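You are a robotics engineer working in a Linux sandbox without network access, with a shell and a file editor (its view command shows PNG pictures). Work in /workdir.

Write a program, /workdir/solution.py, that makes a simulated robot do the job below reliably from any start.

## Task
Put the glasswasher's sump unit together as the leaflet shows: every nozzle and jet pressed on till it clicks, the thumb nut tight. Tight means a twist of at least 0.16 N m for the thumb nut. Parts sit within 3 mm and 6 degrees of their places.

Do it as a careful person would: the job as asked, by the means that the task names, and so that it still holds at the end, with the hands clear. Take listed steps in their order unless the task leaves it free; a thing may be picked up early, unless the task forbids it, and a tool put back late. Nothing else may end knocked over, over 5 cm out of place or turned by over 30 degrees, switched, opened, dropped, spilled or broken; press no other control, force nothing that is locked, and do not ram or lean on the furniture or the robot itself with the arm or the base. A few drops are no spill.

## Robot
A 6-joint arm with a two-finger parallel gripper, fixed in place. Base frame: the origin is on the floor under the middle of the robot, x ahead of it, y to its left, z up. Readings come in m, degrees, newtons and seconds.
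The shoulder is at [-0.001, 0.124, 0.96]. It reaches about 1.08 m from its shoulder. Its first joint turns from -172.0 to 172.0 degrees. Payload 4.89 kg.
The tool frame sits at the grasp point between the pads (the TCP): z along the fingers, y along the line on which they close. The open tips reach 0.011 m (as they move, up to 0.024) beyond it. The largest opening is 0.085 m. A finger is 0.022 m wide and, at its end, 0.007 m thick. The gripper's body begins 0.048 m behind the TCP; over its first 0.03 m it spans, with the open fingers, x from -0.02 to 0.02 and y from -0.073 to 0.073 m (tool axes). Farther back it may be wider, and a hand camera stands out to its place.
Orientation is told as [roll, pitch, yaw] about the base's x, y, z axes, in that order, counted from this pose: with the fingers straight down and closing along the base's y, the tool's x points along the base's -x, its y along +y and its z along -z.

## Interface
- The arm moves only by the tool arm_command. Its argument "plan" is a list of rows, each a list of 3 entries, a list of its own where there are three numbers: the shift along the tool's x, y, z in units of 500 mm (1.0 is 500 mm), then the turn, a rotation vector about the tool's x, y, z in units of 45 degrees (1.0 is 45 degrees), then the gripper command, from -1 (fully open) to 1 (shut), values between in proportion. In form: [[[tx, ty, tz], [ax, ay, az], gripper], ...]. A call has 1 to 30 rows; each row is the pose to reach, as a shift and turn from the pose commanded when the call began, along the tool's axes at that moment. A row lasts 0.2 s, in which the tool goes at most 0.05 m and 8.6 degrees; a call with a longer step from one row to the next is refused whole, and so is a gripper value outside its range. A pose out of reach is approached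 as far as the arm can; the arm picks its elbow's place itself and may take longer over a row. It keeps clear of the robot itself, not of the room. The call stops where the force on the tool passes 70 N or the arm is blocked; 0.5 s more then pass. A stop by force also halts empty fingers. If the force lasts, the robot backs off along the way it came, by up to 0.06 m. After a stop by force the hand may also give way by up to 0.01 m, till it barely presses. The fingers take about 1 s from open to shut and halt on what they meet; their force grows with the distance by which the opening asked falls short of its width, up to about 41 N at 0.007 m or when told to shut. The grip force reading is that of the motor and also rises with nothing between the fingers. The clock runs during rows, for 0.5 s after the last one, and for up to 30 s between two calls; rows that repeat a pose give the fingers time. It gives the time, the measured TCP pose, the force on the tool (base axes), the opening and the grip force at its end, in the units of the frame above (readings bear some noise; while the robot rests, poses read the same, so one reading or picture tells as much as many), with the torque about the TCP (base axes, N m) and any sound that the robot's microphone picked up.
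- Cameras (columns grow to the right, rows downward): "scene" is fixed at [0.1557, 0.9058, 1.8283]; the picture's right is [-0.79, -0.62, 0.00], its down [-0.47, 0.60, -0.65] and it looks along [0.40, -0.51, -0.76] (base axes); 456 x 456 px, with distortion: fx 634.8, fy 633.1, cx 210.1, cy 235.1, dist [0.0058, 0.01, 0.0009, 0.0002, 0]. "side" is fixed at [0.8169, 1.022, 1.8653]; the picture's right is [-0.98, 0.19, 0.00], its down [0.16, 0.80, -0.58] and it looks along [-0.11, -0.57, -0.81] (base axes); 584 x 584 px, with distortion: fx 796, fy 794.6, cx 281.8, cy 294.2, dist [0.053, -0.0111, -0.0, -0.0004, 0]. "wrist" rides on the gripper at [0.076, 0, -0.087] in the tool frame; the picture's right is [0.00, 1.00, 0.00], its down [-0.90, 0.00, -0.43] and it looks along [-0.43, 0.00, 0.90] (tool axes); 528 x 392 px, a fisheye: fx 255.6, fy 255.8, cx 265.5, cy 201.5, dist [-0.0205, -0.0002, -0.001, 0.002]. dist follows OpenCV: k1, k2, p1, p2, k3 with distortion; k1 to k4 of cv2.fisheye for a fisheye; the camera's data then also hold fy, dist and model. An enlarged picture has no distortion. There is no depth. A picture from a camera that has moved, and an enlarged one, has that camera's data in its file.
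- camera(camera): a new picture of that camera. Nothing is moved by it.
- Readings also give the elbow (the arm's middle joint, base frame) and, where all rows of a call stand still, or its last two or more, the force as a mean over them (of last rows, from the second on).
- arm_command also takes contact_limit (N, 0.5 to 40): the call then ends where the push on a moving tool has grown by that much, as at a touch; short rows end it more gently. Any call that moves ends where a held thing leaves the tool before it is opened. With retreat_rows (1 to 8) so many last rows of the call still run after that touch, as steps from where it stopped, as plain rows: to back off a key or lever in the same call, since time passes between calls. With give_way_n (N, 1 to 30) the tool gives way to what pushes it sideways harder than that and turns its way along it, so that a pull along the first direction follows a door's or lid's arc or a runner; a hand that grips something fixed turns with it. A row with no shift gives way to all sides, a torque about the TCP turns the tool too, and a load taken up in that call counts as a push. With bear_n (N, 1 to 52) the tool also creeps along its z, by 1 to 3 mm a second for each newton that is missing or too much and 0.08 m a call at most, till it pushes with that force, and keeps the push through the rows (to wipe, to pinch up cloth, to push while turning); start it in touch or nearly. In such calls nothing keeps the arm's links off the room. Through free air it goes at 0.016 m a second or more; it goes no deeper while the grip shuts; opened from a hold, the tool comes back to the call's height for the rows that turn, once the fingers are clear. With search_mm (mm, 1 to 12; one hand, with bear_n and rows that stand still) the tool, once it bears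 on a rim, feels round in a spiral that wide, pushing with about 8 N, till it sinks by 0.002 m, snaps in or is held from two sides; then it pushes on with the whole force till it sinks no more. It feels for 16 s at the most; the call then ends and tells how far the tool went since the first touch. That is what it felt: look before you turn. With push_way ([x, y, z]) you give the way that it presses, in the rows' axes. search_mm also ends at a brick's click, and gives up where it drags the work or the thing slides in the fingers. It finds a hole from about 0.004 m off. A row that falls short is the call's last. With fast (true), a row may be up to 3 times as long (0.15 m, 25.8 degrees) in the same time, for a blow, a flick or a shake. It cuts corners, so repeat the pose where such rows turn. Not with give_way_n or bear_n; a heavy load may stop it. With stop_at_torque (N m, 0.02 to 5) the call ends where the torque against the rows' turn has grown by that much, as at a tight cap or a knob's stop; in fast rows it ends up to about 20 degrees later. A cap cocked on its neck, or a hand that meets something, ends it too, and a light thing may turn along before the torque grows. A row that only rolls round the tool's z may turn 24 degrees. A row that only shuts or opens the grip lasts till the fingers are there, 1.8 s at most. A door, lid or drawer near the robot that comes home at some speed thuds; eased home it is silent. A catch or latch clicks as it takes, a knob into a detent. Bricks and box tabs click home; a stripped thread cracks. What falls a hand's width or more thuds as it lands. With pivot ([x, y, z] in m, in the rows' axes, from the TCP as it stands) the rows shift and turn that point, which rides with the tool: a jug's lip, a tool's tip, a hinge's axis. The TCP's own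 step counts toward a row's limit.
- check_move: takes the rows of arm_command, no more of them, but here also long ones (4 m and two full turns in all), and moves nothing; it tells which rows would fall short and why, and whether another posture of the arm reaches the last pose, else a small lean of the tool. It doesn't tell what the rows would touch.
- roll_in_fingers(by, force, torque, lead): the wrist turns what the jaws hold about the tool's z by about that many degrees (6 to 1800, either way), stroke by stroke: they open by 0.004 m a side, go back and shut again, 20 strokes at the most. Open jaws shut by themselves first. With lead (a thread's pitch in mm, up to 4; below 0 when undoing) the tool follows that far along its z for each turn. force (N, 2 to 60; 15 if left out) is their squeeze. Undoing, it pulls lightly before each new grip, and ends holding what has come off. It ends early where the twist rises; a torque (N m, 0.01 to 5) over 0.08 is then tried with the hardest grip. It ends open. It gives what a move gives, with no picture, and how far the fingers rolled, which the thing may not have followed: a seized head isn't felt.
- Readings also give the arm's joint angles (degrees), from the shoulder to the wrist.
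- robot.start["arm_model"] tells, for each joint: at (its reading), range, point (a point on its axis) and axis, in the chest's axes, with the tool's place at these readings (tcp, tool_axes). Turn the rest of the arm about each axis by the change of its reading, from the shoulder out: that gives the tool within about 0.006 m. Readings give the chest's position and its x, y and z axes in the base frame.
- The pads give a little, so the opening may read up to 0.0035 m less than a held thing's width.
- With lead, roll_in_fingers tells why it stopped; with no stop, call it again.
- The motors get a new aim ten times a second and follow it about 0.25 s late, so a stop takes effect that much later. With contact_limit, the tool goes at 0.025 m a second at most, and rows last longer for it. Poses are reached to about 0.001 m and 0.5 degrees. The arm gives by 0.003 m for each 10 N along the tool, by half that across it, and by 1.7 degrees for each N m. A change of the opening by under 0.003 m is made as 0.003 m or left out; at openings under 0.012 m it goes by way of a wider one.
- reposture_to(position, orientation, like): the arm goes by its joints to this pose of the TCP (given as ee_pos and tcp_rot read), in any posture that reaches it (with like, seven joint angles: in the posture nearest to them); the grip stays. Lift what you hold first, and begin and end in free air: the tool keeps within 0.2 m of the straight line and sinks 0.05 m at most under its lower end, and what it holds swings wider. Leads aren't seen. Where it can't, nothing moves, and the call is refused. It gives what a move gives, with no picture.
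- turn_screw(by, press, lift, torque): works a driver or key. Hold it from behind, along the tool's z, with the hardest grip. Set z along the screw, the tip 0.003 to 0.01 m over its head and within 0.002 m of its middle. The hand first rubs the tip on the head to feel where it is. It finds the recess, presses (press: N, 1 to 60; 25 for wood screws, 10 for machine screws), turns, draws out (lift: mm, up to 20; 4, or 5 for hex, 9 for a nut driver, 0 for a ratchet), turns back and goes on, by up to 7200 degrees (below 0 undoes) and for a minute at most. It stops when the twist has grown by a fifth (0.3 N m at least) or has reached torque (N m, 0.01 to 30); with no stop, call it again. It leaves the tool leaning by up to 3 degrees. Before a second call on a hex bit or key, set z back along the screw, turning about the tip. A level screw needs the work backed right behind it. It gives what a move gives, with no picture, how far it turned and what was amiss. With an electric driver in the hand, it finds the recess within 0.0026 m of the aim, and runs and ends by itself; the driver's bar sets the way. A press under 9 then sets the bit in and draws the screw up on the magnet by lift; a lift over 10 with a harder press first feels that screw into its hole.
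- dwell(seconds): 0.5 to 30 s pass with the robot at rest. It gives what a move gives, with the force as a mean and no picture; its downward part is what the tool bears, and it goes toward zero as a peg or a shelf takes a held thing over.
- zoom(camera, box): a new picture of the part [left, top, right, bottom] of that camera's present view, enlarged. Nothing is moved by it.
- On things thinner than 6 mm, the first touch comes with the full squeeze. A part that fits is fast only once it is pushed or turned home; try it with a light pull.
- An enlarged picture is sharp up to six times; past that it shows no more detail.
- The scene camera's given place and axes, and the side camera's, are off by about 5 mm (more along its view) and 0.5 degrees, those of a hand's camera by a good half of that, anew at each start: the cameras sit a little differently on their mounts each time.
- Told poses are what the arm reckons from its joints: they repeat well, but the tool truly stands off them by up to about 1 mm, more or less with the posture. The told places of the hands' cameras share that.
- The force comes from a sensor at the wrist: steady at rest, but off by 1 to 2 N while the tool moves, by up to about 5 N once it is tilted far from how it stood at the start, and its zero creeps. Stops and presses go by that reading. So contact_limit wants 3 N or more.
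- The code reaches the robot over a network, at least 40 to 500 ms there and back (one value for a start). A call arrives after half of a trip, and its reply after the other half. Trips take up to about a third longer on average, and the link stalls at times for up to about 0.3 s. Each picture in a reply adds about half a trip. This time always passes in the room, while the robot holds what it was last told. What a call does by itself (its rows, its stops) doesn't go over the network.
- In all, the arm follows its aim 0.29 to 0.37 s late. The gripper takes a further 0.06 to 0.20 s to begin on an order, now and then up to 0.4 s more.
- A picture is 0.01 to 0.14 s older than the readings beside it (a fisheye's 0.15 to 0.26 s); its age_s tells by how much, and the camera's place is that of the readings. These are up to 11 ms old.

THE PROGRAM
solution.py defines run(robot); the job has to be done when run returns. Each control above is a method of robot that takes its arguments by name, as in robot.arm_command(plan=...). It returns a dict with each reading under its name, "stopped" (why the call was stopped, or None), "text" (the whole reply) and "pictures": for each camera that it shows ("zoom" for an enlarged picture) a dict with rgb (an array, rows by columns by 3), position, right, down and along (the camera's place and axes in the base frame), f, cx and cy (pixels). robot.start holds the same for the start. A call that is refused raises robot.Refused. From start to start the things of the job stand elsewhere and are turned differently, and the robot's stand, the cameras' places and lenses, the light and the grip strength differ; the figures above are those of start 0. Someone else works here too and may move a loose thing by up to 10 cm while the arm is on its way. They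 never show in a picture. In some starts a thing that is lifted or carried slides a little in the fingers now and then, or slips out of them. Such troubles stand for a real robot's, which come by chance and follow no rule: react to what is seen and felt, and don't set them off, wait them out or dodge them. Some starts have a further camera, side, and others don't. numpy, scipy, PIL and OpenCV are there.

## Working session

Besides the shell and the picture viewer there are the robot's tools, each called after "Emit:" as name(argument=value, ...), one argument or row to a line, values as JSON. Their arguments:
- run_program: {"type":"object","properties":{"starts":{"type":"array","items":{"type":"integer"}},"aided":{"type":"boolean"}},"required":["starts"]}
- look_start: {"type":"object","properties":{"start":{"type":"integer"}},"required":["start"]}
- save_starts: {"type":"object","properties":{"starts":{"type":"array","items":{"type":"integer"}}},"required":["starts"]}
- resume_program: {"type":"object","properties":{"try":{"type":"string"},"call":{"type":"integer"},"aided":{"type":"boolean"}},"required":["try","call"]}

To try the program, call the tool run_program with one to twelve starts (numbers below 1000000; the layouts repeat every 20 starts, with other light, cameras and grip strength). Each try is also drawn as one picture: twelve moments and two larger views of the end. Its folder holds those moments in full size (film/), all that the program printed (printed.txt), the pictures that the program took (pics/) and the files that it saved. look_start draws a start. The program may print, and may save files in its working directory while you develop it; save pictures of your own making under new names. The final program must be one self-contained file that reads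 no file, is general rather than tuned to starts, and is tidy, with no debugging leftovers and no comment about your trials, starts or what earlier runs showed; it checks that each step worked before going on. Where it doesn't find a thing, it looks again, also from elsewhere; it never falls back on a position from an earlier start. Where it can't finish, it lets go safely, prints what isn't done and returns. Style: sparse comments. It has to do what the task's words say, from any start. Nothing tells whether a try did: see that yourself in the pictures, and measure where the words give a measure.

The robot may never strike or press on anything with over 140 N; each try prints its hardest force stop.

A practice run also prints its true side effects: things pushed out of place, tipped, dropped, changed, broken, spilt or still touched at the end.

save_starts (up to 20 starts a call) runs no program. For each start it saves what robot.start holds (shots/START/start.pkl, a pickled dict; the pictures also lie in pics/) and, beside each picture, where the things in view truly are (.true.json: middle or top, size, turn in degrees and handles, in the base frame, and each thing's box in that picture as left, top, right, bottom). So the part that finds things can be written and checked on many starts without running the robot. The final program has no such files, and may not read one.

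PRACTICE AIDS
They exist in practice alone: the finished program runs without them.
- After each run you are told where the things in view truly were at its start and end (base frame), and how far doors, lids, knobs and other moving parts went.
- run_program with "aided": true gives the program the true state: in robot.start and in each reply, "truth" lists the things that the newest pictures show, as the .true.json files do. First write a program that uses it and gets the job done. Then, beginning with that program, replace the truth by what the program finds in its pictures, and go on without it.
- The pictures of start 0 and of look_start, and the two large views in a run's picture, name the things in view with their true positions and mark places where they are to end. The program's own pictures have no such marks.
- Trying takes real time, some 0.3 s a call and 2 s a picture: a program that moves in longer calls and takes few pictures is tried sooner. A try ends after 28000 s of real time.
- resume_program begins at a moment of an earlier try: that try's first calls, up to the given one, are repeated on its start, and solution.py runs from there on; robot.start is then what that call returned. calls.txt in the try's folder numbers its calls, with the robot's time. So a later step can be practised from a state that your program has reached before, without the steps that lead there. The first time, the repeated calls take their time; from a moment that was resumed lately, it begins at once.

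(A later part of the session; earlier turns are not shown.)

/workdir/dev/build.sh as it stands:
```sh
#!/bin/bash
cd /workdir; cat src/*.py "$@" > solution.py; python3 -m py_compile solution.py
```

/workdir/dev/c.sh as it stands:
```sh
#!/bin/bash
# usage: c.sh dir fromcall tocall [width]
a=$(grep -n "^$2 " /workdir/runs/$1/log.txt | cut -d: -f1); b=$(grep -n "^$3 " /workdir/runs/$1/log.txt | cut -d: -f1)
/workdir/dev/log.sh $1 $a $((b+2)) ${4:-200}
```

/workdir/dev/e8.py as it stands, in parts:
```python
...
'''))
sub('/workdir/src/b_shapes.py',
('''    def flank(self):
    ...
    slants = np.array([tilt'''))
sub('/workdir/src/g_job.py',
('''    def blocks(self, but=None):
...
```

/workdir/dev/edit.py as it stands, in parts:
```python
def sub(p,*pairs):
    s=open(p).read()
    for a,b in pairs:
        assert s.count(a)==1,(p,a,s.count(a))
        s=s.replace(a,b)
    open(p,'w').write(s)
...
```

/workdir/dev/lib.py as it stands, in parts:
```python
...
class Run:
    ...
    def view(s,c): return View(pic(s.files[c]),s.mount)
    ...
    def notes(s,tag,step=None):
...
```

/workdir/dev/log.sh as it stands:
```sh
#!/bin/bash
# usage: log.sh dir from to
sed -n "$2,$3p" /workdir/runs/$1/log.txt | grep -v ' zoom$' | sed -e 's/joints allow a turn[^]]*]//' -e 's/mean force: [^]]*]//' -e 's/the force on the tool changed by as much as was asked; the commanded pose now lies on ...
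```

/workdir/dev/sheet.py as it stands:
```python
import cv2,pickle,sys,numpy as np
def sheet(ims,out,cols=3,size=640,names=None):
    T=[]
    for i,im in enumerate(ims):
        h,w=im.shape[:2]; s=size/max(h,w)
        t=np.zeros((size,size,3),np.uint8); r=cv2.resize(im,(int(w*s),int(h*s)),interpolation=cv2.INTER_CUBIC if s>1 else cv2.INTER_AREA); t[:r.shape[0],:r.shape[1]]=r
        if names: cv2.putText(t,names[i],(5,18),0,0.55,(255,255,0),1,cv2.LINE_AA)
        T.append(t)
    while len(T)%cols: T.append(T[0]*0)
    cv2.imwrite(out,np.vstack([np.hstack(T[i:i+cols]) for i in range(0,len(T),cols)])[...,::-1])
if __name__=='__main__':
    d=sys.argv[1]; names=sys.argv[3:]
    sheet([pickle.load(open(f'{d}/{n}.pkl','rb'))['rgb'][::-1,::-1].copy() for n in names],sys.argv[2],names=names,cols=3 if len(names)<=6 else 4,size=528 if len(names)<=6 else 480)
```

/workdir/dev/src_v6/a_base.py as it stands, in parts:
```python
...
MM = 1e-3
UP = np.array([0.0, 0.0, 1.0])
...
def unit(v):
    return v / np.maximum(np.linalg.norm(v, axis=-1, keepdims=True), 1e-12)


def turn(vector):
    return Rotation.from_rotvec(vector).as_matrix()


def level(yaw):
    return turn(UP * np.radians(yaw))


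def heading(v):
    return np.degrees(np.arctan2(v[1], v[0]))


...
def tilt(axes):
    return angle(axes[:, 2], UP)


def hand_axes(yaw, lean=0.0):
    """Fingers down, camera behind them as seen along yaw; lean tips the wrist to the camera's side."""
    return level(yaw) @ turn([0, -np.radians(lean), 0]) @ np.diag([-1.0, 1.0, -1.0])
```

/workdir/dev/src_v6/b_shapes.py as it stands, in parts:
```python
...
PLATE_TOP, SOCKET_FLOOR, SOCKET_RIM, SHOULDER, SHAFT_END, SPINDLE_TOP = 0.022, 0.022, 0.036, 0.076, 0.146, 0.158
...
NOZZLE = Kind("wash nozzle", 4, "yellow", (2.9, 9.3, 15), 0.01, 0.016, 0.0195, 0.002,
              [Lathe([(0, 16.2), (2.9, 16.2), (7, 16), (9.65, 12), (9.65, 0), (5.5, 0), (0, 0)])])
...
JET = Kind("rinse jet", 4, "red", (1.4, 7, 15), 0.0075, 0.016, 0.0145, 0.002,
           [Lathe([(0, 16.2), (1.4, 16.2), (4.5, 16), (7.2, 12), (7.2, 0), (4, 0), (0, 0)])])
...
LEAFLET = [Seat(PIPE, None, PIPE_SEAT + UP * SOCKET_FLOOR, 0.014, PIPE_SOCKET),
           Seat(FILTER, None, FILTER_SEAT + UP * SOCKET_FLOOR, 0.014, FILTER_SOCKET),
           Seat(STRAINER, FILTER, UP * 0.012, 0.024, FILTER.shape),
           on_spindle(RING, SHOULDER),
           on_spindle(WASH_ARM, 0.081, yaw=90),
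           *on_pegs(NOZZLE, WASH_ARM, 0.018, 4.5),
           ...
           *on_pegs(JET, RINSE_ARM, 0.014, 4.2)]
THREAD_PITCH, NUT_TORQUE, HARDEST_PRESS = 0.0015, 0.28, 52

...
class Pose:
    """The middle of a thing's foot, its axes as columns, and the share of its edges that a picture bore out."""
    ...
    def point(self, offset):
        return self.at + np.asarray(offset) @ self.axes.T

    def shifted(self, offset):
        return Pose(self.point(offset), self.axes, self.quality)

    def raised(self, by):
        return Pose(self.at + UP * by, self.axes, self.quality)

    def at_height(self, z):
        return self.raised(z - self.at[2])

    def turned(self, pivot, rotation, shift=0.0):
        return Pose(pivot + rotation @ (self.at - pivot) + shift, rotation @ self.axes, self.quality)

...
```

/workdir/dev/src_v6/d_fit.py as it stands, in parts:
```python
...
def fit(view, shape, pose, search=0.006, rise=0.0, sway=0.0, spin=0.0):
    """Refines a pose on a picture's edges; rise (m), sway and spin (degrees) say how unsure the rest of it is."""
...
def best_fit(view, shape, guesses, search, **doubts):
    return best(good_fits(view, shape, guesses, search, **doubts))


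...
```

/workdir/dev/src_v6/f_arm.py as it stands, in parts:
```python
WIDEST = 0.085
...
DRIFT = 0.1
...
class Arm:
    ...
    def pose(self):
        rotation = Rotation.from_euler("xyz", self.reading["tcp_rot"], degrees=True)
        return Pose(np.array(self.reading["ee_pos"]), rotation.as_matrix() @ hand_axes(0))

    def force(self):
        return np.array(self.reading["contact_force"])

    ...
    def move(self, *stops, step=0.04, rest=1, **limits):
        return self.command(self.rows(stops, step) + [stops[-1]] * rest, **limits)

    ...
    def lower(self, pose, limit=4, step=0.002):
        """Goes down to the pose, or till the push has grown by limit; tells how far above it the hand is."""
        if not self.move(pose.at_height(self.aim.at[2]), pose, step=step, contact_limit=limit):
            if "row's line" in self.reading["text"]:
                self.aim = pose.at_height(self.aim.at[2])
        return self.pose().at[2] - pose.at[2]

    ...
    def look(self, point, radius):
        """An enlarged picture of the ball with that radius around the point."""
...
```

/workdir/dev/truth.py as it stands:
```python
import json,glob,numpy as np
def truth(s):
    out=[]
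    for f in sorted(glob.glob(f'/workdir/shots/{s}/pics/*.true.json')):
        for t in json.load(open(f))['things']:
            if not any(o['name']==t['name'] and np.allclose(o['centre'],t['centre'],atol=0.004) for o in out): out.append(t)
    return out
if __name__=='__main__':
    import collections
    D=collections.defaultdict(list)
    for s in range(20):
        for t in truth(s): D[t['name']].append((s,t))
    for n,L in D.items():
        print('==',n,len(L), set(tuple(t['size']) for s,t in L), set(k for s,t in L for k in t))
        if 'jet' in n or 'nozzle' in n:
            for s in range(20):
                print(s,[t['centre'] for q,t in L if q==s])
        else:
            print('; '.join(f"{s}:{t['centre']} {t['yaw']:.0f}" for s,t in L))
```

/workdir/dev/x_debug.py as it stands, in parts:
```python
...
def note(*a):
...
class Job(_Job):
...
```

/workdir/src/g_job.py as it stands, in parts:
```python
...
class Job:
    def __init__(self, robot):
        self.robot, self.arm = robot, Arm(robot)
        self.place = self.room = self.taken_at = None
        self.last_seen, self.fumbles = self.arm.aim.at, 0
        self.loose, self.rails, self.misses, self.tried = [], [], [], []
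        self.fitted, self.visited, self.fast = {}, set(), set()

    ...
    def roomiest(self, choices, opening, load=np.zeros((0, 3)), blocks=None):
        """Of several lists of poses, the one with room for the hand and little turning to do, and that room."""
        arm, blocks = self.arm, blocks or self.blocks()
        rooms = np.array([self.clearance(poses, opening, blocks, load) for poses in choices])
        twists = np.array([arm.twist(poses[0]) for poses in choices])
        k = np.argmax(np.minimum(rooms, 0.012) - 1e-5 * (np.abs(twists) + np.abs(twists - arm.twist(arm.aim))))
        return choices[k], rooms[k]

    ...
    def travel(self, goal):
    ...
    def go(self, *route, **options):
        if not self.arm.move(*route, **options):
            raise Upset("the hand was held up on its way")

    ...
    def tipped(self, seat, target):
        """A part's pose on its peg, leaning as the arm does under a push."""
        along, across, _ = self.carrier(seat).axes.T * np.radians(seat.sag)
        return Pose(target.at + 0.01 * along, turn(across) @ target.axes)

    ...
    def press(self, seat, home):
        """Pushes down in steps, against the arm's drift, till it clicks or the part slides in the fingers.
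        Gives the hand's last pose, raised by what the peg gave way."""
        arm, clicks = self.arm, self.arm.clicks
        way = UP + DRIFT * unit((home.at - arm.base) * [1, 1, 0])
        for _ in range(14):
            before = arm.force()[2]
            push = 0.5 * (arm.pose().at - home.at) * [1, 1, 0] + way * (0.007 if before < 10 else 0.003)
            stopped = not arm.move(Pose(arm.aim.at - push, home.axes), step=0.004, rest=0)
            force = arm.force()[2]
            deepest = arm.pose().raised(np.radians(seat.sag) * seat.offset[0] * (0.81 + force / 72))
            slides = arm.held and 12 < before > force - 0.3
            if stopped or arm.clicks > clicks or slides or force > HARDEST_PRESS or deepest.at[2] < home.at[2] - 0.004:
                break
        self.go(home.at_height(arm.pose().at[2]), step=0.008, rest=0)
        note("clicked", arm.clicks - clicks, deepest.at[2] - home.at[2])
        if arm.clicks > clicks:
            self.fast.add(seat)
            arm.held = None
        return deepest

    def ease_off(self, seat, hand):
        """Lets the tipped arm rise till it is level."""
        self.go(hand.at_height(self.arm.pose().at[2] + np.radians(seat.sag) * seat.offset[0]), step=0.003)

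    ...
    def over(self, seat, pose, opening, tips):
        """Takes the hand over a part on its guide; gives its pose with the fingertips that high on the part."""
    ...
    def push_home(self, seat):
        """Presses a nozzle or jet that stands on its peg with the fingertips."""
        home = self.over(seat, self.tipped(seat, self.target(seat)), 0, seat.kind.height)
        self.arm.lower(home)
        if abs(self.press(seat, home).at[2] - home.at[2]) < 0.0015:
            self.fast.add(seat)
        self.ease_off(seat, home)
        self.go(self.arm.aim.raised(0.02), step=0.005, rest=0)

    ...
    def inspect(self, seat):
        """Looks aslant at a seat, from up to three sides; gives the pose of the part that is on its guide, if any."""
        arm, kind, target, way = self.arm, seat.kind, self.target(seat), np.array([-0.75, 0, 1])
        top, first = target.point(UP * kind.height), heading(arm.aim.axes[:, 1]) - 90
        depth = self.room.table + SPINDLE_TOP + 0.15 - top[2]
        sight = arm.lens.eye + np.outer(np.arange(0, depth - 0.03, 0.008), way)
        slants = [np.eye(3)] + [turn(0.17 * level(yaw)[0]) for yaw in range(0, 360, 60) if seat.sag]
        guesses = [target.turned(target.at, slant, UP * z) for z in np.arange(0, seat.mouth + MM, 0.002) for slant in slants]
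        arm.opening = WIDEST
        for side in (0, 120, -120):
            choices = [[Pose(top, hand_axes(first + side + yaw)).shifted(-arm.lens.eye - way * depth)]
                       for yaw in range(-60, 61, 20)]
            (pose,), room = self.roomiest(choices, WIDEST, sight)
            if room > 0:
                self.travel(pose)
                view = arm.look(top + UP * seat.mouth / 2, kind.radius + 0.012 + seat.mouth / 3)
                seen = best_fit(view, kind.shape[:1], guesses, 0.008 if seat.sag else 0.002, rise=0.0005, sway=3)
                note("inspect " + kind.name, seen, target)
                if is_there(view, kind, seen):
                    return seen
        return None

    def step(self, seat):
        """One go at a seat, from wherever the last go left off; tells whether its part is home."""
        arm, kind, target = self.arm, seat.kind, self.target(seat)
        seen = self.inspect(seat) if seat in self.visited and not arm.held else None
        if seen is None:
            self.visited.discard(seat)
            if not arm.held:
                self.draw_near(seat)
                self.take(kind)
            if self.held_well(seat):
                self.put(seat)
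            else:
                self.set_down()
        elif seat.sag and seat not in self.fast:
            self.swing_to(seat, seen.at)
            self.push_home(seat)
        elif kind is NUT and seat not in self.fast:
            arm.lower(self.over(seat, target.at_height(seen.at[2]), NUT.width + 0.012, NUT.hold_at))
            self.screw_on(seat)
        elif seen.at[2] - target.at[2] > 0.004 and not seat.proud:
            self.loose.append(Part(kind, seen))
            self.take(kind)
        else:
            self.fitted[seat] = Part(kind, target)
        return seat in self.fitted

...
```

View /workdir/dev/a.png

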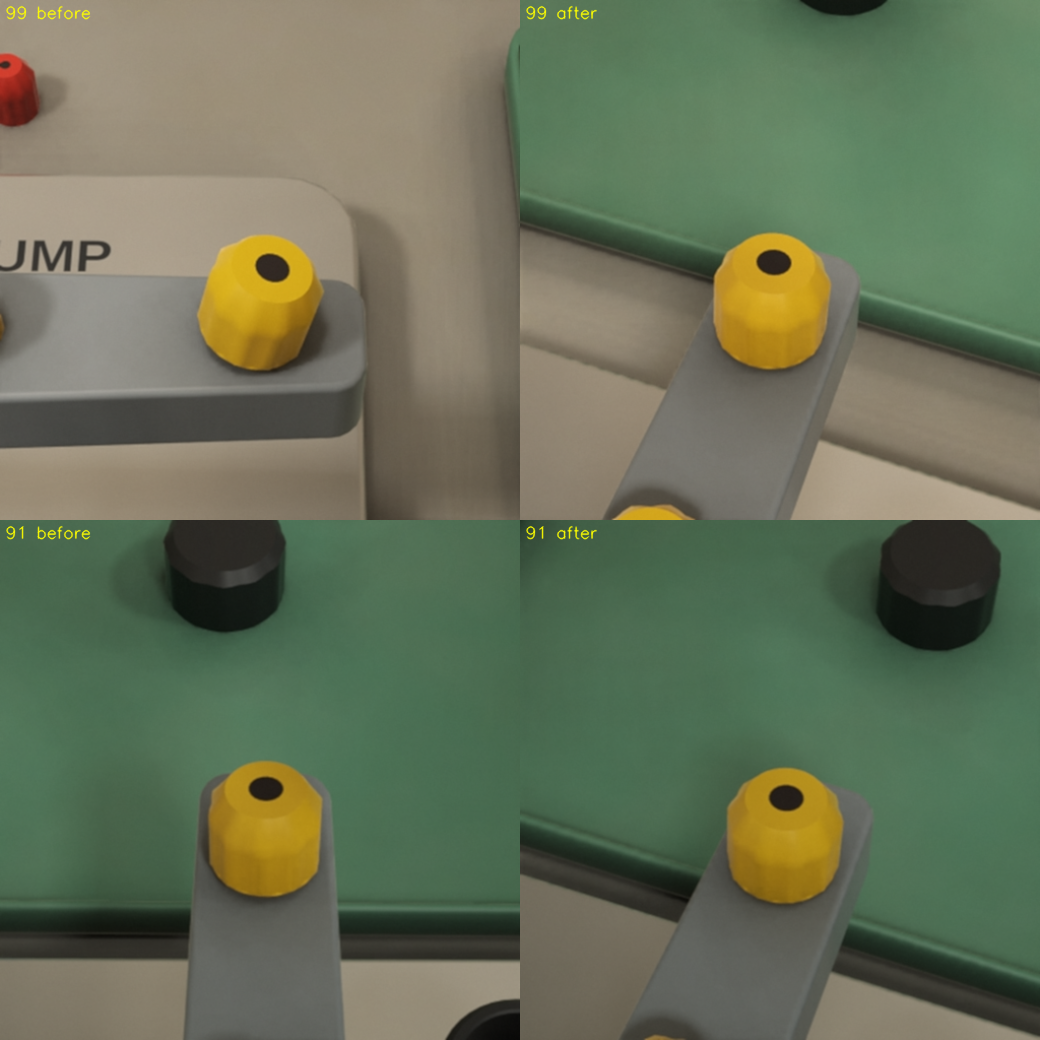

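```bash
cd /workdir/dev && cat > t_tilt.py <<'E'
from lib import *
res=[]
for d in sorted(os.listdir('/workdir/runs')):
    if d[:3] not in sys.argv[1:] or not os.path.exists(f'/workdir/runs/{d}/pics'): continue
    r=Run(d); clicks=[(c,l) for c,_,_,l in r.notes('clicked')]
    for kind in (NOZZLE,JET):
        for c,cur,v,l in r.notes('inspect '+kind.name):
            prev=[x for x in clicks if x[0]<c]
            if not prev or prev[-1][1].split()[2]=='0': continue
            second=len(prev)>1 and prev[-2][1].split()[2]=='0' and prev[-1][0]-prev[-2][0]<25
            target=Pose((v[0]-v[1])/1000,np.eye(3)); view=r.view(c)
            g=[Pose(target.at+UP*0.0005,turn(t)) for t in [np.zeros(3)]+[level(y)[0]*0.12 for y in range(0,360,60)]]
            s=best_fit(view,kind.shape,g,0.008,rise=0.0003,sway=8); s=fit(view,kind.shape,s,0,sway=8)
            res.append((tilt(s.axes),d,c,kind.name,second,round(float(s.quality),2),prev[-1][1]))
for name in('wash nozzle','rinse jet'):
  for sec in(0,1):
    t=[x[0] for x in res if x[3]==name and x[4]==sec]
    if t: print(name,sec,len(t),np.percentile(t,[10,50,90,100]).round(1))
for x in sorted(res)[::-1][:14]: print(round(x[0],1),*x[1:])
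E
python3 t_tilt.py 045 046 047 056 057
```

```text
wash nozzle 0 109 [0.1 0.5 2.7 7. ]
wash nozzle 1 3 [0.6 1.  4.3 5.2]
rinse jet 0 103 [0.5 0.7 1.  7.7]
7.7 056_start94 468 rinse jet False 0.3 # clicked 1 -1.6
7.2 056_start94 466 rinse jet False 0.32 # clicked 1 -1.6
7.0 057_start99 15 wash nozzle False 0.58 # clicked 1 1.4
6.2 046_start92 289 wash nozzle False 0.78 # clicked 1 1.0
5.6 046_start86 256 wash nozzle False 0.67 # clicked 1 0.8
5.2 046_start91 242 wash nozzle True 0.6 # clicked 1 1.2
4.8 056_start94 470 rinse jet False 0.32 # clicked 1 -1.6
4.1 047_start64 216 wash nozzle False 0.64 # clicked 1 -1.9
3.9 045_start83 231 wash nozzle False 0.69 # clicked 1 -1.2
3.6 047_start65 686 rinse jet False 0.6 # clicked 1 -2.4
3.6 045_start79 282 wash nozzle False 0.77 # clicked 1 1.0
3.4 056_start96 519 rinse jet False 0.59 # clicked 1 -1.8
3.4 047_start65 316 wash nozzle False 0.74 # clicked 1 -0.8
3.2 046_start91 501 rinse jet False 0.61 # clicked 1 -1.8
```

```bash
cd /workdir/dev && ./c.sh 046_start92 257 289 150; echo; ./c.sh 046_start86 222 256 150 | grep -v "w=85\|w=32\|w=24"
```

```text
# scan wash nozzle 1.81 q=0.98 at=[507.1 -11.5 725.9] d=[0.6 -0.3 -7.8] r=[0.2 0.3 -0.0]
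# grasp 0 [0.0 0.0 26.0] 34.8
258 mv 12 t=419 [554.7 -29.2 796.2] [0.1 0.2 -19.8] F [0.4 0.5 0.0] M [-0.07 0.05 0.0] w=34.5 | 
# seen q=0.88 at=[507.1 -11.5 726.0] d=[-0.0 -0.0 0.1] r=[0.0 -0.0 -0.0]
260 mv 2 t=420 [507.1 -12.1 796.3] [0.1 0.1 -19.8] F [0.2 0.9 -0.3] M [-0.11 0.03 -0.03] w=34.5 | 
261 mv 4 t=422 [507.2 -11.9 772.2] [0.1 0.2 -19.8] F [-0.2 -0.2 0.4] M [0.03 -0.03 -0.01] w=34.5 | 
# settle 0 0.4
262 mv 8 lim=4 t=424 [507.1 -12.0 752.1] [0.1 0.2 -19.8] F [0.0 0.2 0.0] M [-0.02 -0.01 0.01] w=34.5 | 
263 mv 1 t=426 [507.1 -12.0 752.2] [0.1 0.2 -20.3] F [0.4 0.1 0.4] M [-0.02 0.04 0.0] w=19.6 |  
264 mv 3 t=427 [507.1 -12.1 792.1] [0.1 0.2 -20.3] F [0.2 0.1 -0.7] M [-0.03 0.01 -0.02] w=19.6 | 
# room 17.8
265 mv 29 t=434 [568.2 399.4 894.7] [0.2 -0.1 89.7] F [0.0 -0.4 -0.9] M [0.06 -0.04 -0.01] w=19.6 | 
# seat q=0.92 at=[566.1 233.2 800.8] d=[-0.7 -0.9 0.0] r=[0.0 -0.0 0.0]
267 mv 6 t=436 [567.2 347.9 871.0] [0.2 -0.1 89.7] F [0.1 -0.3 -0.4] M [0.06 -0.01 0.01] w=19.6 | 
# held q=0.70 at=[0.6 -0.1 26.7] d=[0.6 -0.1 0.5] r=[0.2 -0.2 -0.0]
# still q=0.66 at=[1.2 -0.0 26.2] d=[1.1 0.0 -0.0] r=[-0.2 0.3 0.0]
269 mv 3 t=437 [566.6 350.1 857.8] [-0.1 4.3 89.7] F [0.3 0.2 -0.1] M [-0.02 0.03 -0.02] w=19.6 | 
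270 mv 3 t=439 [566.5 350.0 857.9] [0.0 4.3 89.7] F [0.5 0.2 -0.1] M [-0.02 0.06 0.0] w=19.6 | 
271 mv 3 t=440 [566.6 350.0 858.0] [0.0 4.3 90.2] F [0.2 0.2 -0.3] M [-0.03 0.02 -0.02] w=19.6 | 
272 mv 3 t=441 [566.5 350.0 858.0] [0.0 4.3 90.2] F [0.3 0.3 -0.6] M [-0.04 0.03 -0.01] w=19.6 | 
273 mv 3 t=443 [566.3 350.7 857.8] [0.0 4.3 90.2] F [0.3 0.1 -0.4] M [0.01 0.02 -0.02] w=19.6 | 
274 mv 3 t=444 [566.2 350.7 857.6] [0.0 4.3 89.7] F [0.4 0.3 -0.1] M [-0.02 0.03 -0.01] w=19.6 | 
275 mv 3 t=445 [565.4 350.2 857.8] [0.0 4.3 89.7] F [0.5 0.3 -0.5] M [-0.05 0.07 -0.01] w=19.6 | 
276 mv 3 t=447 [566.4 349.9 857.7] [0.0 4.3 90.2] F [0.2 0.1 -0.2] M [0.0 0.01 -0.02] w=19.6 | 
277 mv 3 t=448 [566.2 350.2 857.6] [0.0 4.3 90.2] F [0.2 0.2 -0.7] M [-0.01 0.02 -0.01] w=19.6 | 
# settle 8 0.1
278 mv 12 lim=4 t=451 [565.2 350.8 847.8] [-0.2 4.6 89.8] F [0.4 0.9 0.1] M [0.08 0.04 -0.01] w=19.6 |  stopped in row 11: TOUCH
# left 2.9
279 mv 2 t=452 [565.9 350.9 843.4] [-0.3 4.3 89.8] F [0.2 3.8 5.9] M [0.1 0.02 0.0] w=19.6 | 
280 mv 2 t=453 [566.0 350.8 840.3] [-0.3 4.3 89.8] F [1.0 4.1 14.2] M [0.08 0.08 -0.01] w=19.6 | 
281 mv 1 t=454 [566.4 351.1 837.0] [-0.2 4.4 89.8] F [-0.1 3.6 12.4] M [0.03 0.01 -0.01] w=19.6 |  heard: snap
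282 mv 1 t=455 [566.0 351.2 838.2] [0.0 4.6 89.8] F [0.1 0.2 2.4] M [0.03 0.04 -0.04] w=19.6 | 
# clicked 1 1.0
283 mv 5 t=456 [565.7 348.5 847.4] [0.1 -0.1 89.9] F [0.4 0.2 -0.8] M [0.01 0.02 -0.01] w=19.6 | 
284 mv 2 t=458 [567.0 348.1 847.5] [0.1 -0.1 89.8] F [0.0 0.5 -0.4] M [0.01 0.02 -0.06] w=19.6 | 
285 mv 1 t=459 [567.0 348.1 847.5] [0.1 -0.1 89.8] F [0.3 -0.3 -0.4] M [0.04 0.02 -0.02] w=23.7 |  
286 mv 1 t=461 [567.0 348.1 847.5] [0.1 -0.1 89.8] F [0.2 -0.1 -0.5] M [0.01 0.0 -0.02] w=31.6 |  
287 mv 2 t=462 [566.5 347.9 882.5] [0.1 -0.1 89.8] F [0.4 0.6 -0.8] M [-0.08 0.05 -0.03] w=31.6 | 
288 mv 11 t=465 [506.2 316.2 940.7] [-0.3 -0.1 29.6] F [0.4 0.2 -0.4] M [-0.02 0.05 0.01] w=84.8 | 
# inspect wash nozzle q=0.76 at=[566.7 349.3 818.8] d=[-0.0 0.1 0.1] r=[5.6 -0.0 0.0]
# ---- spacer bush

222 mv 2 t=381 [557.6 -112.2 796.1] [0.3 -0.1 -29.9] F [-0.2 -0.6 -0.1] M [0.11 -0.02 -0.03] w=33.7 | 
223 mv 4 t=383 [558.8 -111.8 772.5] [0.3 0.0 -29.9] F [-0.4 0.2 0.3] M [-0.02 -0.07 0.03] w=33.7 | 
224 mv 3 t=384 [557.5 -111.4 772.5] [-0.2 0.1 -30.4] F [-0.4 0.5 0.0] M [-0.06 -0.06 0.0] w=33.7 | 
# settle 1 0.7
225 mv 8 lim=4 t=386 [558.3 -112.2 753.1] [0.3 -0.1 -29.9] F [-0.6 0.8 0.5] M [-0.12 -0.09 0.0] w=33.7 | 
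226 mv 1 t=388 [558.4 -111.9 752.3] [0.3 -0.1 -29.9] F [-0.3 0.2 0.3] M [-0.03 -0.06 0.0] w=19.5 |  
227 mv 3 t=389 [557.8 -111.8 792.8] [0.3 0.0 -29.9] F [-0.4 0.6 -0.7] M [-0.1 -0.07 -0.02] w=19.5 | 
# room 17.4
228 mv 30 t=396 [609.1 281.7 896.1] [0.5 -0.4 90.0] F [-0.1 0.0 0.1] M [0.0 -0.02 0.0] w=19.5 | 
229 mv 2 t=398 [620.8 316.3 895.7] [0.5 -0.4 90.0] F [-0.1 -0.2 -0.3] M [0.02 -0.05 -0.01] w=19.5 | 
# seat q=0.89 at=[621.2 151.0 801.0] d=[-0.2 -0.5 0.0] r=[0.0 0.0 -0.0]
231 mv 6 t=400 [621.2 265.4 872.1] [0.5 -0.4 90.0] F [-0.2 0.6 0.6] M [-0.1 -0.04 0.01] w=19.5 | 
# held q=0.67 at=[-0.2 -0.0 24.5] d=[-0.7 0.0 -1.5] r=[0.0 3.8 -0.0]
# still q=0.59 at=[-2.0 -0.0 26.0] d=[-2.4 0.1 0.0] r=[0.2 2.0 0.0]
233 mv 3 t=402 [621.0 265.4 857.6] [0.6 0.3 90.0] F [0.1 0.0 -0.1] M [0.0 0.02 0.01] w=19.5 | 
234 mv 3 t=403 [620.9 265.5 857.5] [0.6 0.3 90.0] F [-0.5 0.5 -0.1] M [-0.07 -0.07 0.01] w=19.5 | 
235 mv 3 t=404 [620.7 265.5 856.4] [0.6 0.3 90.5] F [0.4 -0.1 0.1] M [0.02 0.04 -0.01] w=19.5 | 
236 mv 3 t=406 [621.7 266.2 856.7] [0.6 0.3 90.5] F [-0.3 0.6 0.2] M [-0.09 -0.05 0.02] w=19.5 | 
237 mv 3 t=407 [620.6 265.2 856.7] [0.6 0.3 90.0] F [-0.4 0.3 0.3] M [-0.05 -0.08 0.01] w=19.5 | 
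238 mv 3 t=408 [621.0 266.8 856.9] [0.6 0.3 90.0] F [-0.4 0.2 0.3] M [-0.04 -0.07 0.0] w=19.5 | 
239 mv 3 t=410 [621.6 265.8 856.1] [0.6 0.3 90.0] F [-1.3 0.7 0.3] M [-0.11 -0.19 -0.02] w=19.5 | 
240 mv 3 t=411 [620.8 266.5 857.0] [0.2 0.7 90.5] F [-0.1 0.7 0.2] M [-0.11 -0.02 0.0] w=19.5 | 
241 mv 3 t=413 [620.7 265.0 856.7] [0.6 0.3 90.0] F [-0.5 0.4 -0.2] M [-0.06 -0.06 0.0] w=19.5 | 
242 mv 3 t=414 [621.5 265.8 855.7] [0.6 0.3 90.0] F [-0.6 0.5 -0.5] M [-0.09 -0.1 -0.02] w=19.5 | 
243 mv 3 t=415 [620.9 266.3 856.7] [0.6 0.3 90.5] F [-0.3 0.5 -0.3] M [-0.09 -0.06 0.0] w=19.5 | 
244 mv 3 t=417 [620.0 265.8 856.4] [0.6 0.3 90.5] F [-0.2 0.4 -0.1] M [-0.05 -0.02 0.0] w=19.5 | 
# settle 11 1.0
245 mv 12 lim=4 t=420 [621.4 266.0 843.1] [0.2 0.4 89.9] F [-0.2 0.8 3.2] M [-0.01 -0.02 0.01] w=19.5 | 
# left -0.4
246 mv 2 t=421 [621.2 265.9 840.3] [0.0 0.3 90.0] F [-0.8 2.4 11.3] M [-0.01 -0.11 0.02] w=19.5 | 
247 mv 1 t=422 [621.0 265.8 838.4] [-0.1 0.4 89.9] F [-1.2 0.3 14.4] M [-0.07 -0.18 0.02] w=19.5 | 
248 mv 1 t=423 [621.0 266.0 835.4] [-0.1 0.5 89.9] F [-1.2 0.5 13.1] M [-0.09 -0.22 0.0] w=19.5 |  heard: snap
249 mv 1 t=424 [621.3 266.0 836.9] [0.2 0.4 89.9] F [-1.0 1.6 2.7] M [-0.12 -0.15 0.0] w=19.5 | 
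# clicked 1 0.8
250 mv 5 t=426 [620.9 264.2 846.3] [0.4 -4.2 90.0] F [-1.2 0.3 -0.5] M [-0.11 -0.2 -0.02] w=19.5 | 
251 mv 2 t=427 [621.0 264.2 846.2] [0.4 -4.2 90.0] F [-1.0 0.3 -0.8] M [-0.08 -0.15 -0.03] w=19.5 | 
252 mv 1 t=428 [621.0 264.2 846.2] [0.4 -4.2 90.0] F [-1.0 0.6 -1.0] M [-0.1 -0.16 -0.02] w=23.1 |  
253 mv 1 t=429 [621.0 264.2 846.2] [0.4 -4.2 90.0] F [-0.7 0.6 -0.6] M [-0.09 -0.11 -0.02] w=31.4 |  
254 mv 2 t=431 [620.9 264.0 883.1] [0.4 -4.2 90.0] F [-0.1 0.8 -0.4] M [-0.13 -0.05 -0.01] w=31.4 | 
# inspect wash nozzle q=0.72 at=[620.1 266.7 821.1] d=[-0.8 0.2 2.1] r=[4.6 0.3 0.0]
# ---- spacer bush
```

```bash
cd /workdir && cat > dev/x_tilt.py <<'E'

def side_look(self, seat, tag):
    arm, kind, target, way = self.arm, seat.kind, self.target(seat), np.array([-0.75, 0, 1])
    top = target.point(UP * kind.height); depth = self.room.table + SPINDLE_TOP + 0.15 - top[2]
    arm.opening = WIDEST
    poses = [[Pose(top, hand_axes(heading(target.axes[:, 0]) + y)).shifted(-arm.lens.eye - way * depth)] for y in (90, -90)]
    (pose,), room = self.roomiest(poses, WIDEST)
    self.travel(pose)
    view = arm.look(top, kind.radius + 0.012)
    g = [Pose(target.at + UP * z, turn(t)) for z in (0, .002) for t in [np.zeros(3)] + [level(y)[0] * 0.12 for y in range(0, 360, 60)]]
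    s = best_fit(view, kind.shape, g, 0.008, rise=0.0003, sway=8); s = fit(view, kind.shape, s, 0, sway=8)
    note("TILT " + tag, s, Pose(target.at, np.eye(3))); print(tag, round(tilt(s.axes), 1))
_persist = Job.persist
def persist(self, name, goes, task, seat):
    if seat is not LEAFLET[7]: return
    _persist(self, name, goes, task, seat)
    arm = self.arm
    side_look(self, seat, "after snap")
    for most in (20, 35):
        home = self.over(seat, self.tipped(seat, self.target(seat)), 0, seat.kind.height)
        arm.lower(home)
        way = UP + DRIFT * unit((home.at - arm.base) * [1, 1, 0])
        for _ in range(14):
            arm.move(Pose(arm.aim.at - 0.5 * (arm.pose().at - home.at) * [1, 1, 0] - way * 0.003, home.axes), step=0.004, rest=0)
            if arm.force()[2] > most: break
        self.go(home.at_height(arm.pose().at[2]), step=0.008, rest=0)
        self.ease_off(seat, home); self.go(arm.aim.raised(0.02), step=0.005, rest=0)
        side_look(self, seat, f"after {most}")
Job.persist = persist
E
dev/build.sh dev/x_debug.py /tmp/res.py dev/x_tilt.py
```

```text
(no output)
```

Emit:
resume_program(
  try="056_start99",
  call=254,
)

```text
start 99: the program ran to its end; ended at 490 s after 50 calls; force stops 0; side effects: none; picture: runs/058_start99/film.png
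truly, at the start (base frame, m): sump plate middle [0.603, -0.256, 0.799], turned -136.0 degrees; fine filter middle [0.517, -0.508, 0.744], turned -135.0 degrees; scrap strainer middle [0.465, -0.561, 0.746], turned -135.0 degrees; overflow pipe middle [0.288, -0.595, 0.745], turned -114.0 degrees; bearing ring middle [0.827, -0.18, 0.736], turned -135.0 degrees; wash arm middle [0.862, -0.025, 0.739], turned 135.0 degrees; spacer bush middle [0.473, -0.151, 0.728], turned 103.0 degrees; rinse arm middle [0.814, -0.073, 0.737], turned 135.0 degrees; bearing ring middle [0.774, -0.127, 0.736], turned -135.0 degrees; wash nozzle middle [0.52, -0.707, 0.728], turned 88.0 degrees; wash nozzle middle [0.162, -0.452, 0.728], turned 126.0 degrees; wash nozzle middle [0.391, -0.23, 0.728], turned 43.0 degrees; wash nozzle middle [0.245, -0.455, 0.734], turned 145.0 degrees; rinse jet middle [0.675, -0.393, 0.728], turned -30.0 degrees; rinse jet middle [0.726, -0.411, 0.728], turned -27.0 degrees; rinse jet middle [0.278, -0.428, 0.734], turned 133.0 degrees
truly, at the end (base frame, m): sump plate middle [0.603, -0.256, 0.799], turned -136.0 degrees; fine filter middle [0.629, -0.161, 0.76], turned -111.0 degrees; scrap strainer middle [0.63, -0.161, 0.774], turned -101.0 degrees; overflow pipe middle [0.507, -0.28, 0.767], turned -71.0 degrees; bearing ring middle [0.827, -0.18, 0.736], turned -135.0 degrees; wash arm middle [0.604, -0.256, 0.813], turned 46.0 degrees; spacer bush middle [0.473, -0.151, 0.728], turned 103.0 degrees; rinse arm middle [0.814, -0.073, 0.737], turned 135.0 degrees; wash nozzle middle [0.523, -0.338, 0.826], turned 26.0 degrees; wash nozzle middle [0.162, -0.452, 0.728], turned 126.0 degrees; wash nozzle middle [0.562, -0.298, 0.826], turned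 -40.0 degrees; wash nozzle middle [0.646, -0.213, 0.826], turned -90.0 degrees; rinse jet middle [0.675, -0.393, 0.728], turned -30.0 degrees; rinse jet middle [0.726, -0.411, 0.728], turned -27.0 degrees; rinse jet middle [0.278, -0.428, 0.734], turned 133.0 degrees; rinse jet middle [0.361, -0.672, 0.728], turned 110.0 degrees
after snap 6.2
after 20 0.9
after 35 1.5
```

```bash
cd /workdir && dev/c.sh 058_start99 8 50 150 | grep -v "w=85"
```

```text
8 mv 9 lim=4 t=429 [518.6 -338.9 858.5] [-0.1 4.5 -135.3] F [0.3 0.8 0.2] M [-0.13 0.03 -0.01] w=0.0 | 
9 mv 2 t=430 [517.8 -338.9 853.4] [0.0 4.5 -135.3] F [0.3 0.8 3.3] M [-0.04 -0.01 0.02] w=0.0 | 
10 mv 2 t=431 [518.9 -338.2 850.8] [0.3 4.8 -135.2] F [2.6 2.9 13.8] M [0.01 -0.12 0.0] w=0.0 |  heard: snap
11 mv 1 t=432 [518.7 -339.1 852.3] [0.1 4.8 -135.2] F [1.3 2.3 3.1] M [-0.08 -0.02 0.0] w=0.0 | 
# clicked 1 1.2
12 mv 5 t=434 [518.4 -339.2 861.3] [0.1 4.7 -135.2] F [0.2 0.3 -0.4] M [-0.04 0.02 -0.01] w=0.0 | 
13 mv 4 t=436 [518.7 -339.3 881.3] [0.1 4.7 -135.2] F [0.3 0.7 -0.7] M [-0.11 0.04 -0.02] w=0.0 | 
# inspect wash nozzle q=0.64 at=[524.6 -332.5 824.6] d=[3.3 4.0 6.0] r=[5.1 -6.9 -0.1]
# TILT after snap q=0.68 at=[522.0 -336.2 820.5] d=[0.8 0.3 2.0] r=[3.3 -5.2 -0.4]
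18 mv 17 t=445 [518.4 -339.2 886.7] [-0.2 4.7 -135.1] F [0.4 0.0 -0.3] M [0.0 0.04 0.0] w=0.0 | 
19 mv 3 t=447 [518.5 -339.4 871.5] [-0.2 4.7 -135.1] F [0.3 0.5 -0.6] M [-0.06 0.04 0.0] w=0.0 | 
# settle 0 0.2
20 mv 9 lim=4 t=449 [518.6 -339.3 859.0] [-0.2 4.7 -135.6] F [0.2 0.3 0.0] M [-0.04 0.04 0.0] w=0.0 | 
21 mv 1 t=450 [517.8 -339.1 855.8] [-0.2 4.7 -135.6] F [0.4 0.0 0.0] M [-0.02 0.06 0.01] w=0.0 | 
22 mv 1 t=451 [517.9 -338.1 852.9] [-0.2 4.7 -135.6] F [0.0 -0.5 0.6] M [0.02 0.03 0.01] w=0.0 | 
23 mv 1 t=452 [518.6 -339.3 851.6] [-0.1 4.8 -135.5] F [0.3 1.5 4.8] M [-0.02 -0.04 0.02] w=0.0 | 
24 mv 1 t=453 [518.4 -339.0 851.3] [0.4 4.7 -135.6] F [1.5 1.1 9.0] M [0.06 -0.06 -0.01] w=0.0 | 
25 mv 1 t=454 [519.3 -338.6 849.4] [0.4 5.0 -135.4] F [2.9 4.0 13.6] M [0.13 -0.09 0.03] w=0.0 | 
26 mv 1 t=455 [519.3 -338.6 848.9] [0.6 5.1 -135.4] F [4.3 4.4 18.8] M [0.12 -0.12 0.04] w=0.0 | 
27 mv 1 t=456 [519.2 -338.8 848.3] [0.7 5.1 -135.4] F [5.5 5.3 23.3] M [0.09 -0.13 0.01] w=0.0 | 
28 mv 2 t=457 [518.8 -338.6 850.1] [0.2 4.8 -135.5] F [2.0 2.4 5.0] M [-0.01 -0.01 0.01] w=0.0 | 
29 mv 5 t=459 [518.3 -339.1 859.1] [0.1 4.6 -135.5] F [0.1 0.3 -0.3] M [-0.05 0.02 -0.01] w=0.0 | 
30 mv 4 t=460 [518.5 -339.1 879.4] [0.1 4.6 -135.5] F [0.2 0.3 -0.9] M [-0.05 0.01 -0.01] w=0.0 | 
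# TILT after 20 q=0.64 at=[520.9 -335.9 820.5] d=[-0.3 0.6 1.9] r=[0.5 0.8 0.0]
33 mv 17 t=468 [517.9 -338.8 886.5] [0.2 4.5 -135.4] F [0.2 0.2 0.0] M [-0.03 0.03 0.02] w=0.0 | 
34 mv 3 t=470 [517.9 -339.0 872.2] [0.1 4.5 -135.4] F [0.2 0.6 0.2] M [-0.09 0.02 0.0] w=0.0 | 
# settle 0 0.6
35 mv 9 lim=4 t=472 [518.6 -339.1 858.5] [0.2 4.5 -135.4] F [0.1 0.4 0.0] M [-0.07 0.01 0.0] w=0.0 | 
36 mv 1 t=473 [518.7 -339.1 855.2] [0.1 4.5 -135.4] F [0.0 0.5 0.1] M [-0.09 0.01 0.0] w=0.0 | 
37 mv 1 t=474 [517.7 -338.8 852.4] [0.1 4.5 -135.4] F [0.3 0.4 -0.1] M [-0.06 0.04 0.02] w=0.0 | 
38 mv 1 t=475 [517.6 -338.8 850.5] [0.2 4.5 -135.4] F [0.0 0.6 2.9] M [-0.06 0.04 0.03] w=0.0 | 
39 mv 1 t=476 [518.0 -339.3 849.9] [0.3 4.6 -135.3] F [0.2 1.0 7.3] M [-0.04 0.07 0.05] w=0.0 | 
40 mv 1 t=477 [518.4 -339.5 849.5] [0.4 4.5 -135.4] F [-1.1 -0.1 12.2] M [-0.07 0.08 0.06] w=0.0 | 
41 mv 1 t=478 [518.6 -339.9 848.6] [0.6 4.6 -135.4] F [-0.4 0.8 19.4] M [0.0 0.06 0.05] w=0.0 | 
42 mv 1 t=479 [518.4 -339.8 848.3] [0.8 4.6 -135.4] F [-0.1 -0.8 24.1] M [-0.04 0.02 0.0] w=0.0 | 
43 mv 1 t=480 [518.4 -339.9 847.7] [0.9 4.6 -135.4] F [-0.2 -0.2 30.3] M [-0.03 0.01 0.02] w=0.0 | 
44 mv 1 t=480 [518.3 -340.2 846.6] [1.0 4.7 -135.3] F [-0.9 -0.6 33.3] M [0.07 -0.07 0.07] w=0.0 | 
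45 mv 1 t=481 [518.1 -339.9 846.4] [1.2 4.7 -135.4] F [-0.9 -1.6 39.2] M [0.08 -0.11 0.0] w=0.0 | 
46 mv 3 t=483 [518.6 -339.7 849.6] [0.3 4.4 -135.4] F [-1.3 -0.5 6.9] M [-0.08 0.07 0.01] w=0.0 | 
47 mv 6 t=485 [519.0 -338.9 858.3] [0.2 4.5 -135.4] F [-0.2 0.9 -0.9] M [-0.1 -0.04 -0.01] w=0.0 | 
48 mv 4 t=486 [518.8 -339.0 878.5] [0.2 4.5 -135.4] F [0.4 0.5 -0.7] M [-0.06 0.06 0.01] w=0.0 | 
# TILT after 35 q=0.65 at=[521.8 -336.1 820.5] d=[0.6 0.4 2.0] r=[1.4 0.4 0.0]
# mount [0.0004332854300262216 -0.0028226885843418486 -7.846210252138915e-05 0.0014256325077910124 0.0034506980336019536 -0.0015923120722421437] cpu 1
```

```bash
cd /workdir/dev && python3 - <<'E'
from edit import sub
sub("/workdir/src/g_job.py",
('''        self.loose, self.rails, self.misses, self.tried = [], [], [], []
''','''        self.loose, self.rails, self.misses, self.tried, self.pushed = [], [], [], [], []
'''),
('''till it clicks or the part slides in the fingers.''','''till the part has clicked and sits flat, or slides in the fingers.'''),
('''            before = arm.force()[2]
''','''            before, heard = arm.force()[2], arm.clicks
'''),
('''            slides = arm.held and 12 < before > force - 0.3
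            if stopped or arm.clicks > clicks or slides or force > HARDEST_PRESS or deepest.at[2] < home.at[2] - 0.004:
''','''            slides = arm.held and arm.clicks == heard and 12 < before > force - 0.3
            enough = SEATING_PRESS if arm.clicks > clicks else HARDEST_PRESS
            if stopped or slides or force > enough or deepest.at[2] < home.at[2] - 0.004:
'''),
('''        self.arm.lower(home)
        if abs(''','''        self.pushed.append(seat)
        self.arm.lower(home)
        if abs('''),
('''        guesses = [target.turned(target.at, slant, UP * z) for z in np.arange(0, seat.mouth + MM, 0.002) for slant in slants]
''','''        heights = [0] if seat in self.fast else np.arange(0, seat.mouth + MM, 0.002)
        guesses = [target.turned(target.at, slant, UP * z) for z in heights for slant in slants]
'''),
('''        elif seat.sag and seat not in self.fast:
''','''        elif seat.sag and (seat not in self.fast or tilt(seen.axes) > 2.5 + self.pushed.count(seat)):
'''))
sub("/workdir/src/b_shapes.py",("THREAD_PITCH, NUT_TORQUE, HARDEST_PRESS = 0.0015, 0.28, 52","THREAD_PITCH, NUT_TORQUE = 0.0015, 0.28\nSEATING_PRESS, HARDEST_PRESS = 20, 52"))
E
grep -h -B1 "heard: snap" ../runs/0{45,46,56}_*/log.txt | grep "snap" | sed 's/.* F \[[^,]*, [^,]*, \([^]]*\)\].*/\1/' | sort -n | awk '{a[NR]=$1} END{print NR, a[1], a[int(NR*.1)], a[int(NR*.25)], a[int(NR*.5)], a[int(NR*.75)], a[int(NR*.9)], a[NR]}'
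python3 - <<'E'
import re,glob,numpy as np
# tilt as inspect would now measure it
exec(open('/workdir/dev/t_tilt.py').read().replace("sys.argv[1:]","('045','046','056')").replace("UP*0.0005","0").replace("0.12","0.17").replace("rise=0.0003,sway=8); s=fit(view,kind.shape,s,0,sway=8)","rise=0.0005,sway=3)"))
E
```

```text
170 10.1 14.0 16.5 19.8 23.8 25.9 30.8
wash nozzle 0 83 [0.1 0.4 2.5 5.6]
wash nozzle 1 3 [0.3 1.  4.  4.8]
rinse jet 0 87 [0.3 0.5 0.7 9.6]
9.6 056_start94 470 rinse jet False 0.24 # clicked 1 -1.6
9.3 056_start94 468 rinse jet False 0.27 # clicked 1 -1.6
8.9 056_start94 466 rinse jet False 0.32 # clicked 1 -1.6
5.6 046_start92 289 wash nozzle False 0.76 # clicked 1 1.0
5.3 046_start86 256 wash nozzle False 0.66 # clicked 1 0.8
4.8 046_start91 242 wash nozzle True 0.59 # clicked 1 1.2
3.3 045_start79 282 wash nozzle False 0.72 # clicked 1 1.0
3.0 046_start89 265 wash nozzle False 0.69 # clicked 1 0.0
2.8 046_start92 170 wash nozzle False 0.62 # clicked 1 -1.8
2.7 045_start83 231 wash nozzle False 0.64 # clicked 1 -1.2
2.6 056_start96 294 wash nozzle False 0.68 # clicked 1 -0.1
2.5 056_start97 243 wash nozzle False 0.79 # clicked 1 0.3
2.5 046_start87 156 wash nozzle False 0.84 # clicked 1 0.7
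2.5 046_start88 175 wash nozzle False 0.7 # clicked 1 -1.1
```

```bash
cd /workdir && dev/build.sh dev/x_debug.py && df -h . | tail -1
```

```text
/dev/vda        252G  3.7G   78G   5% /
```

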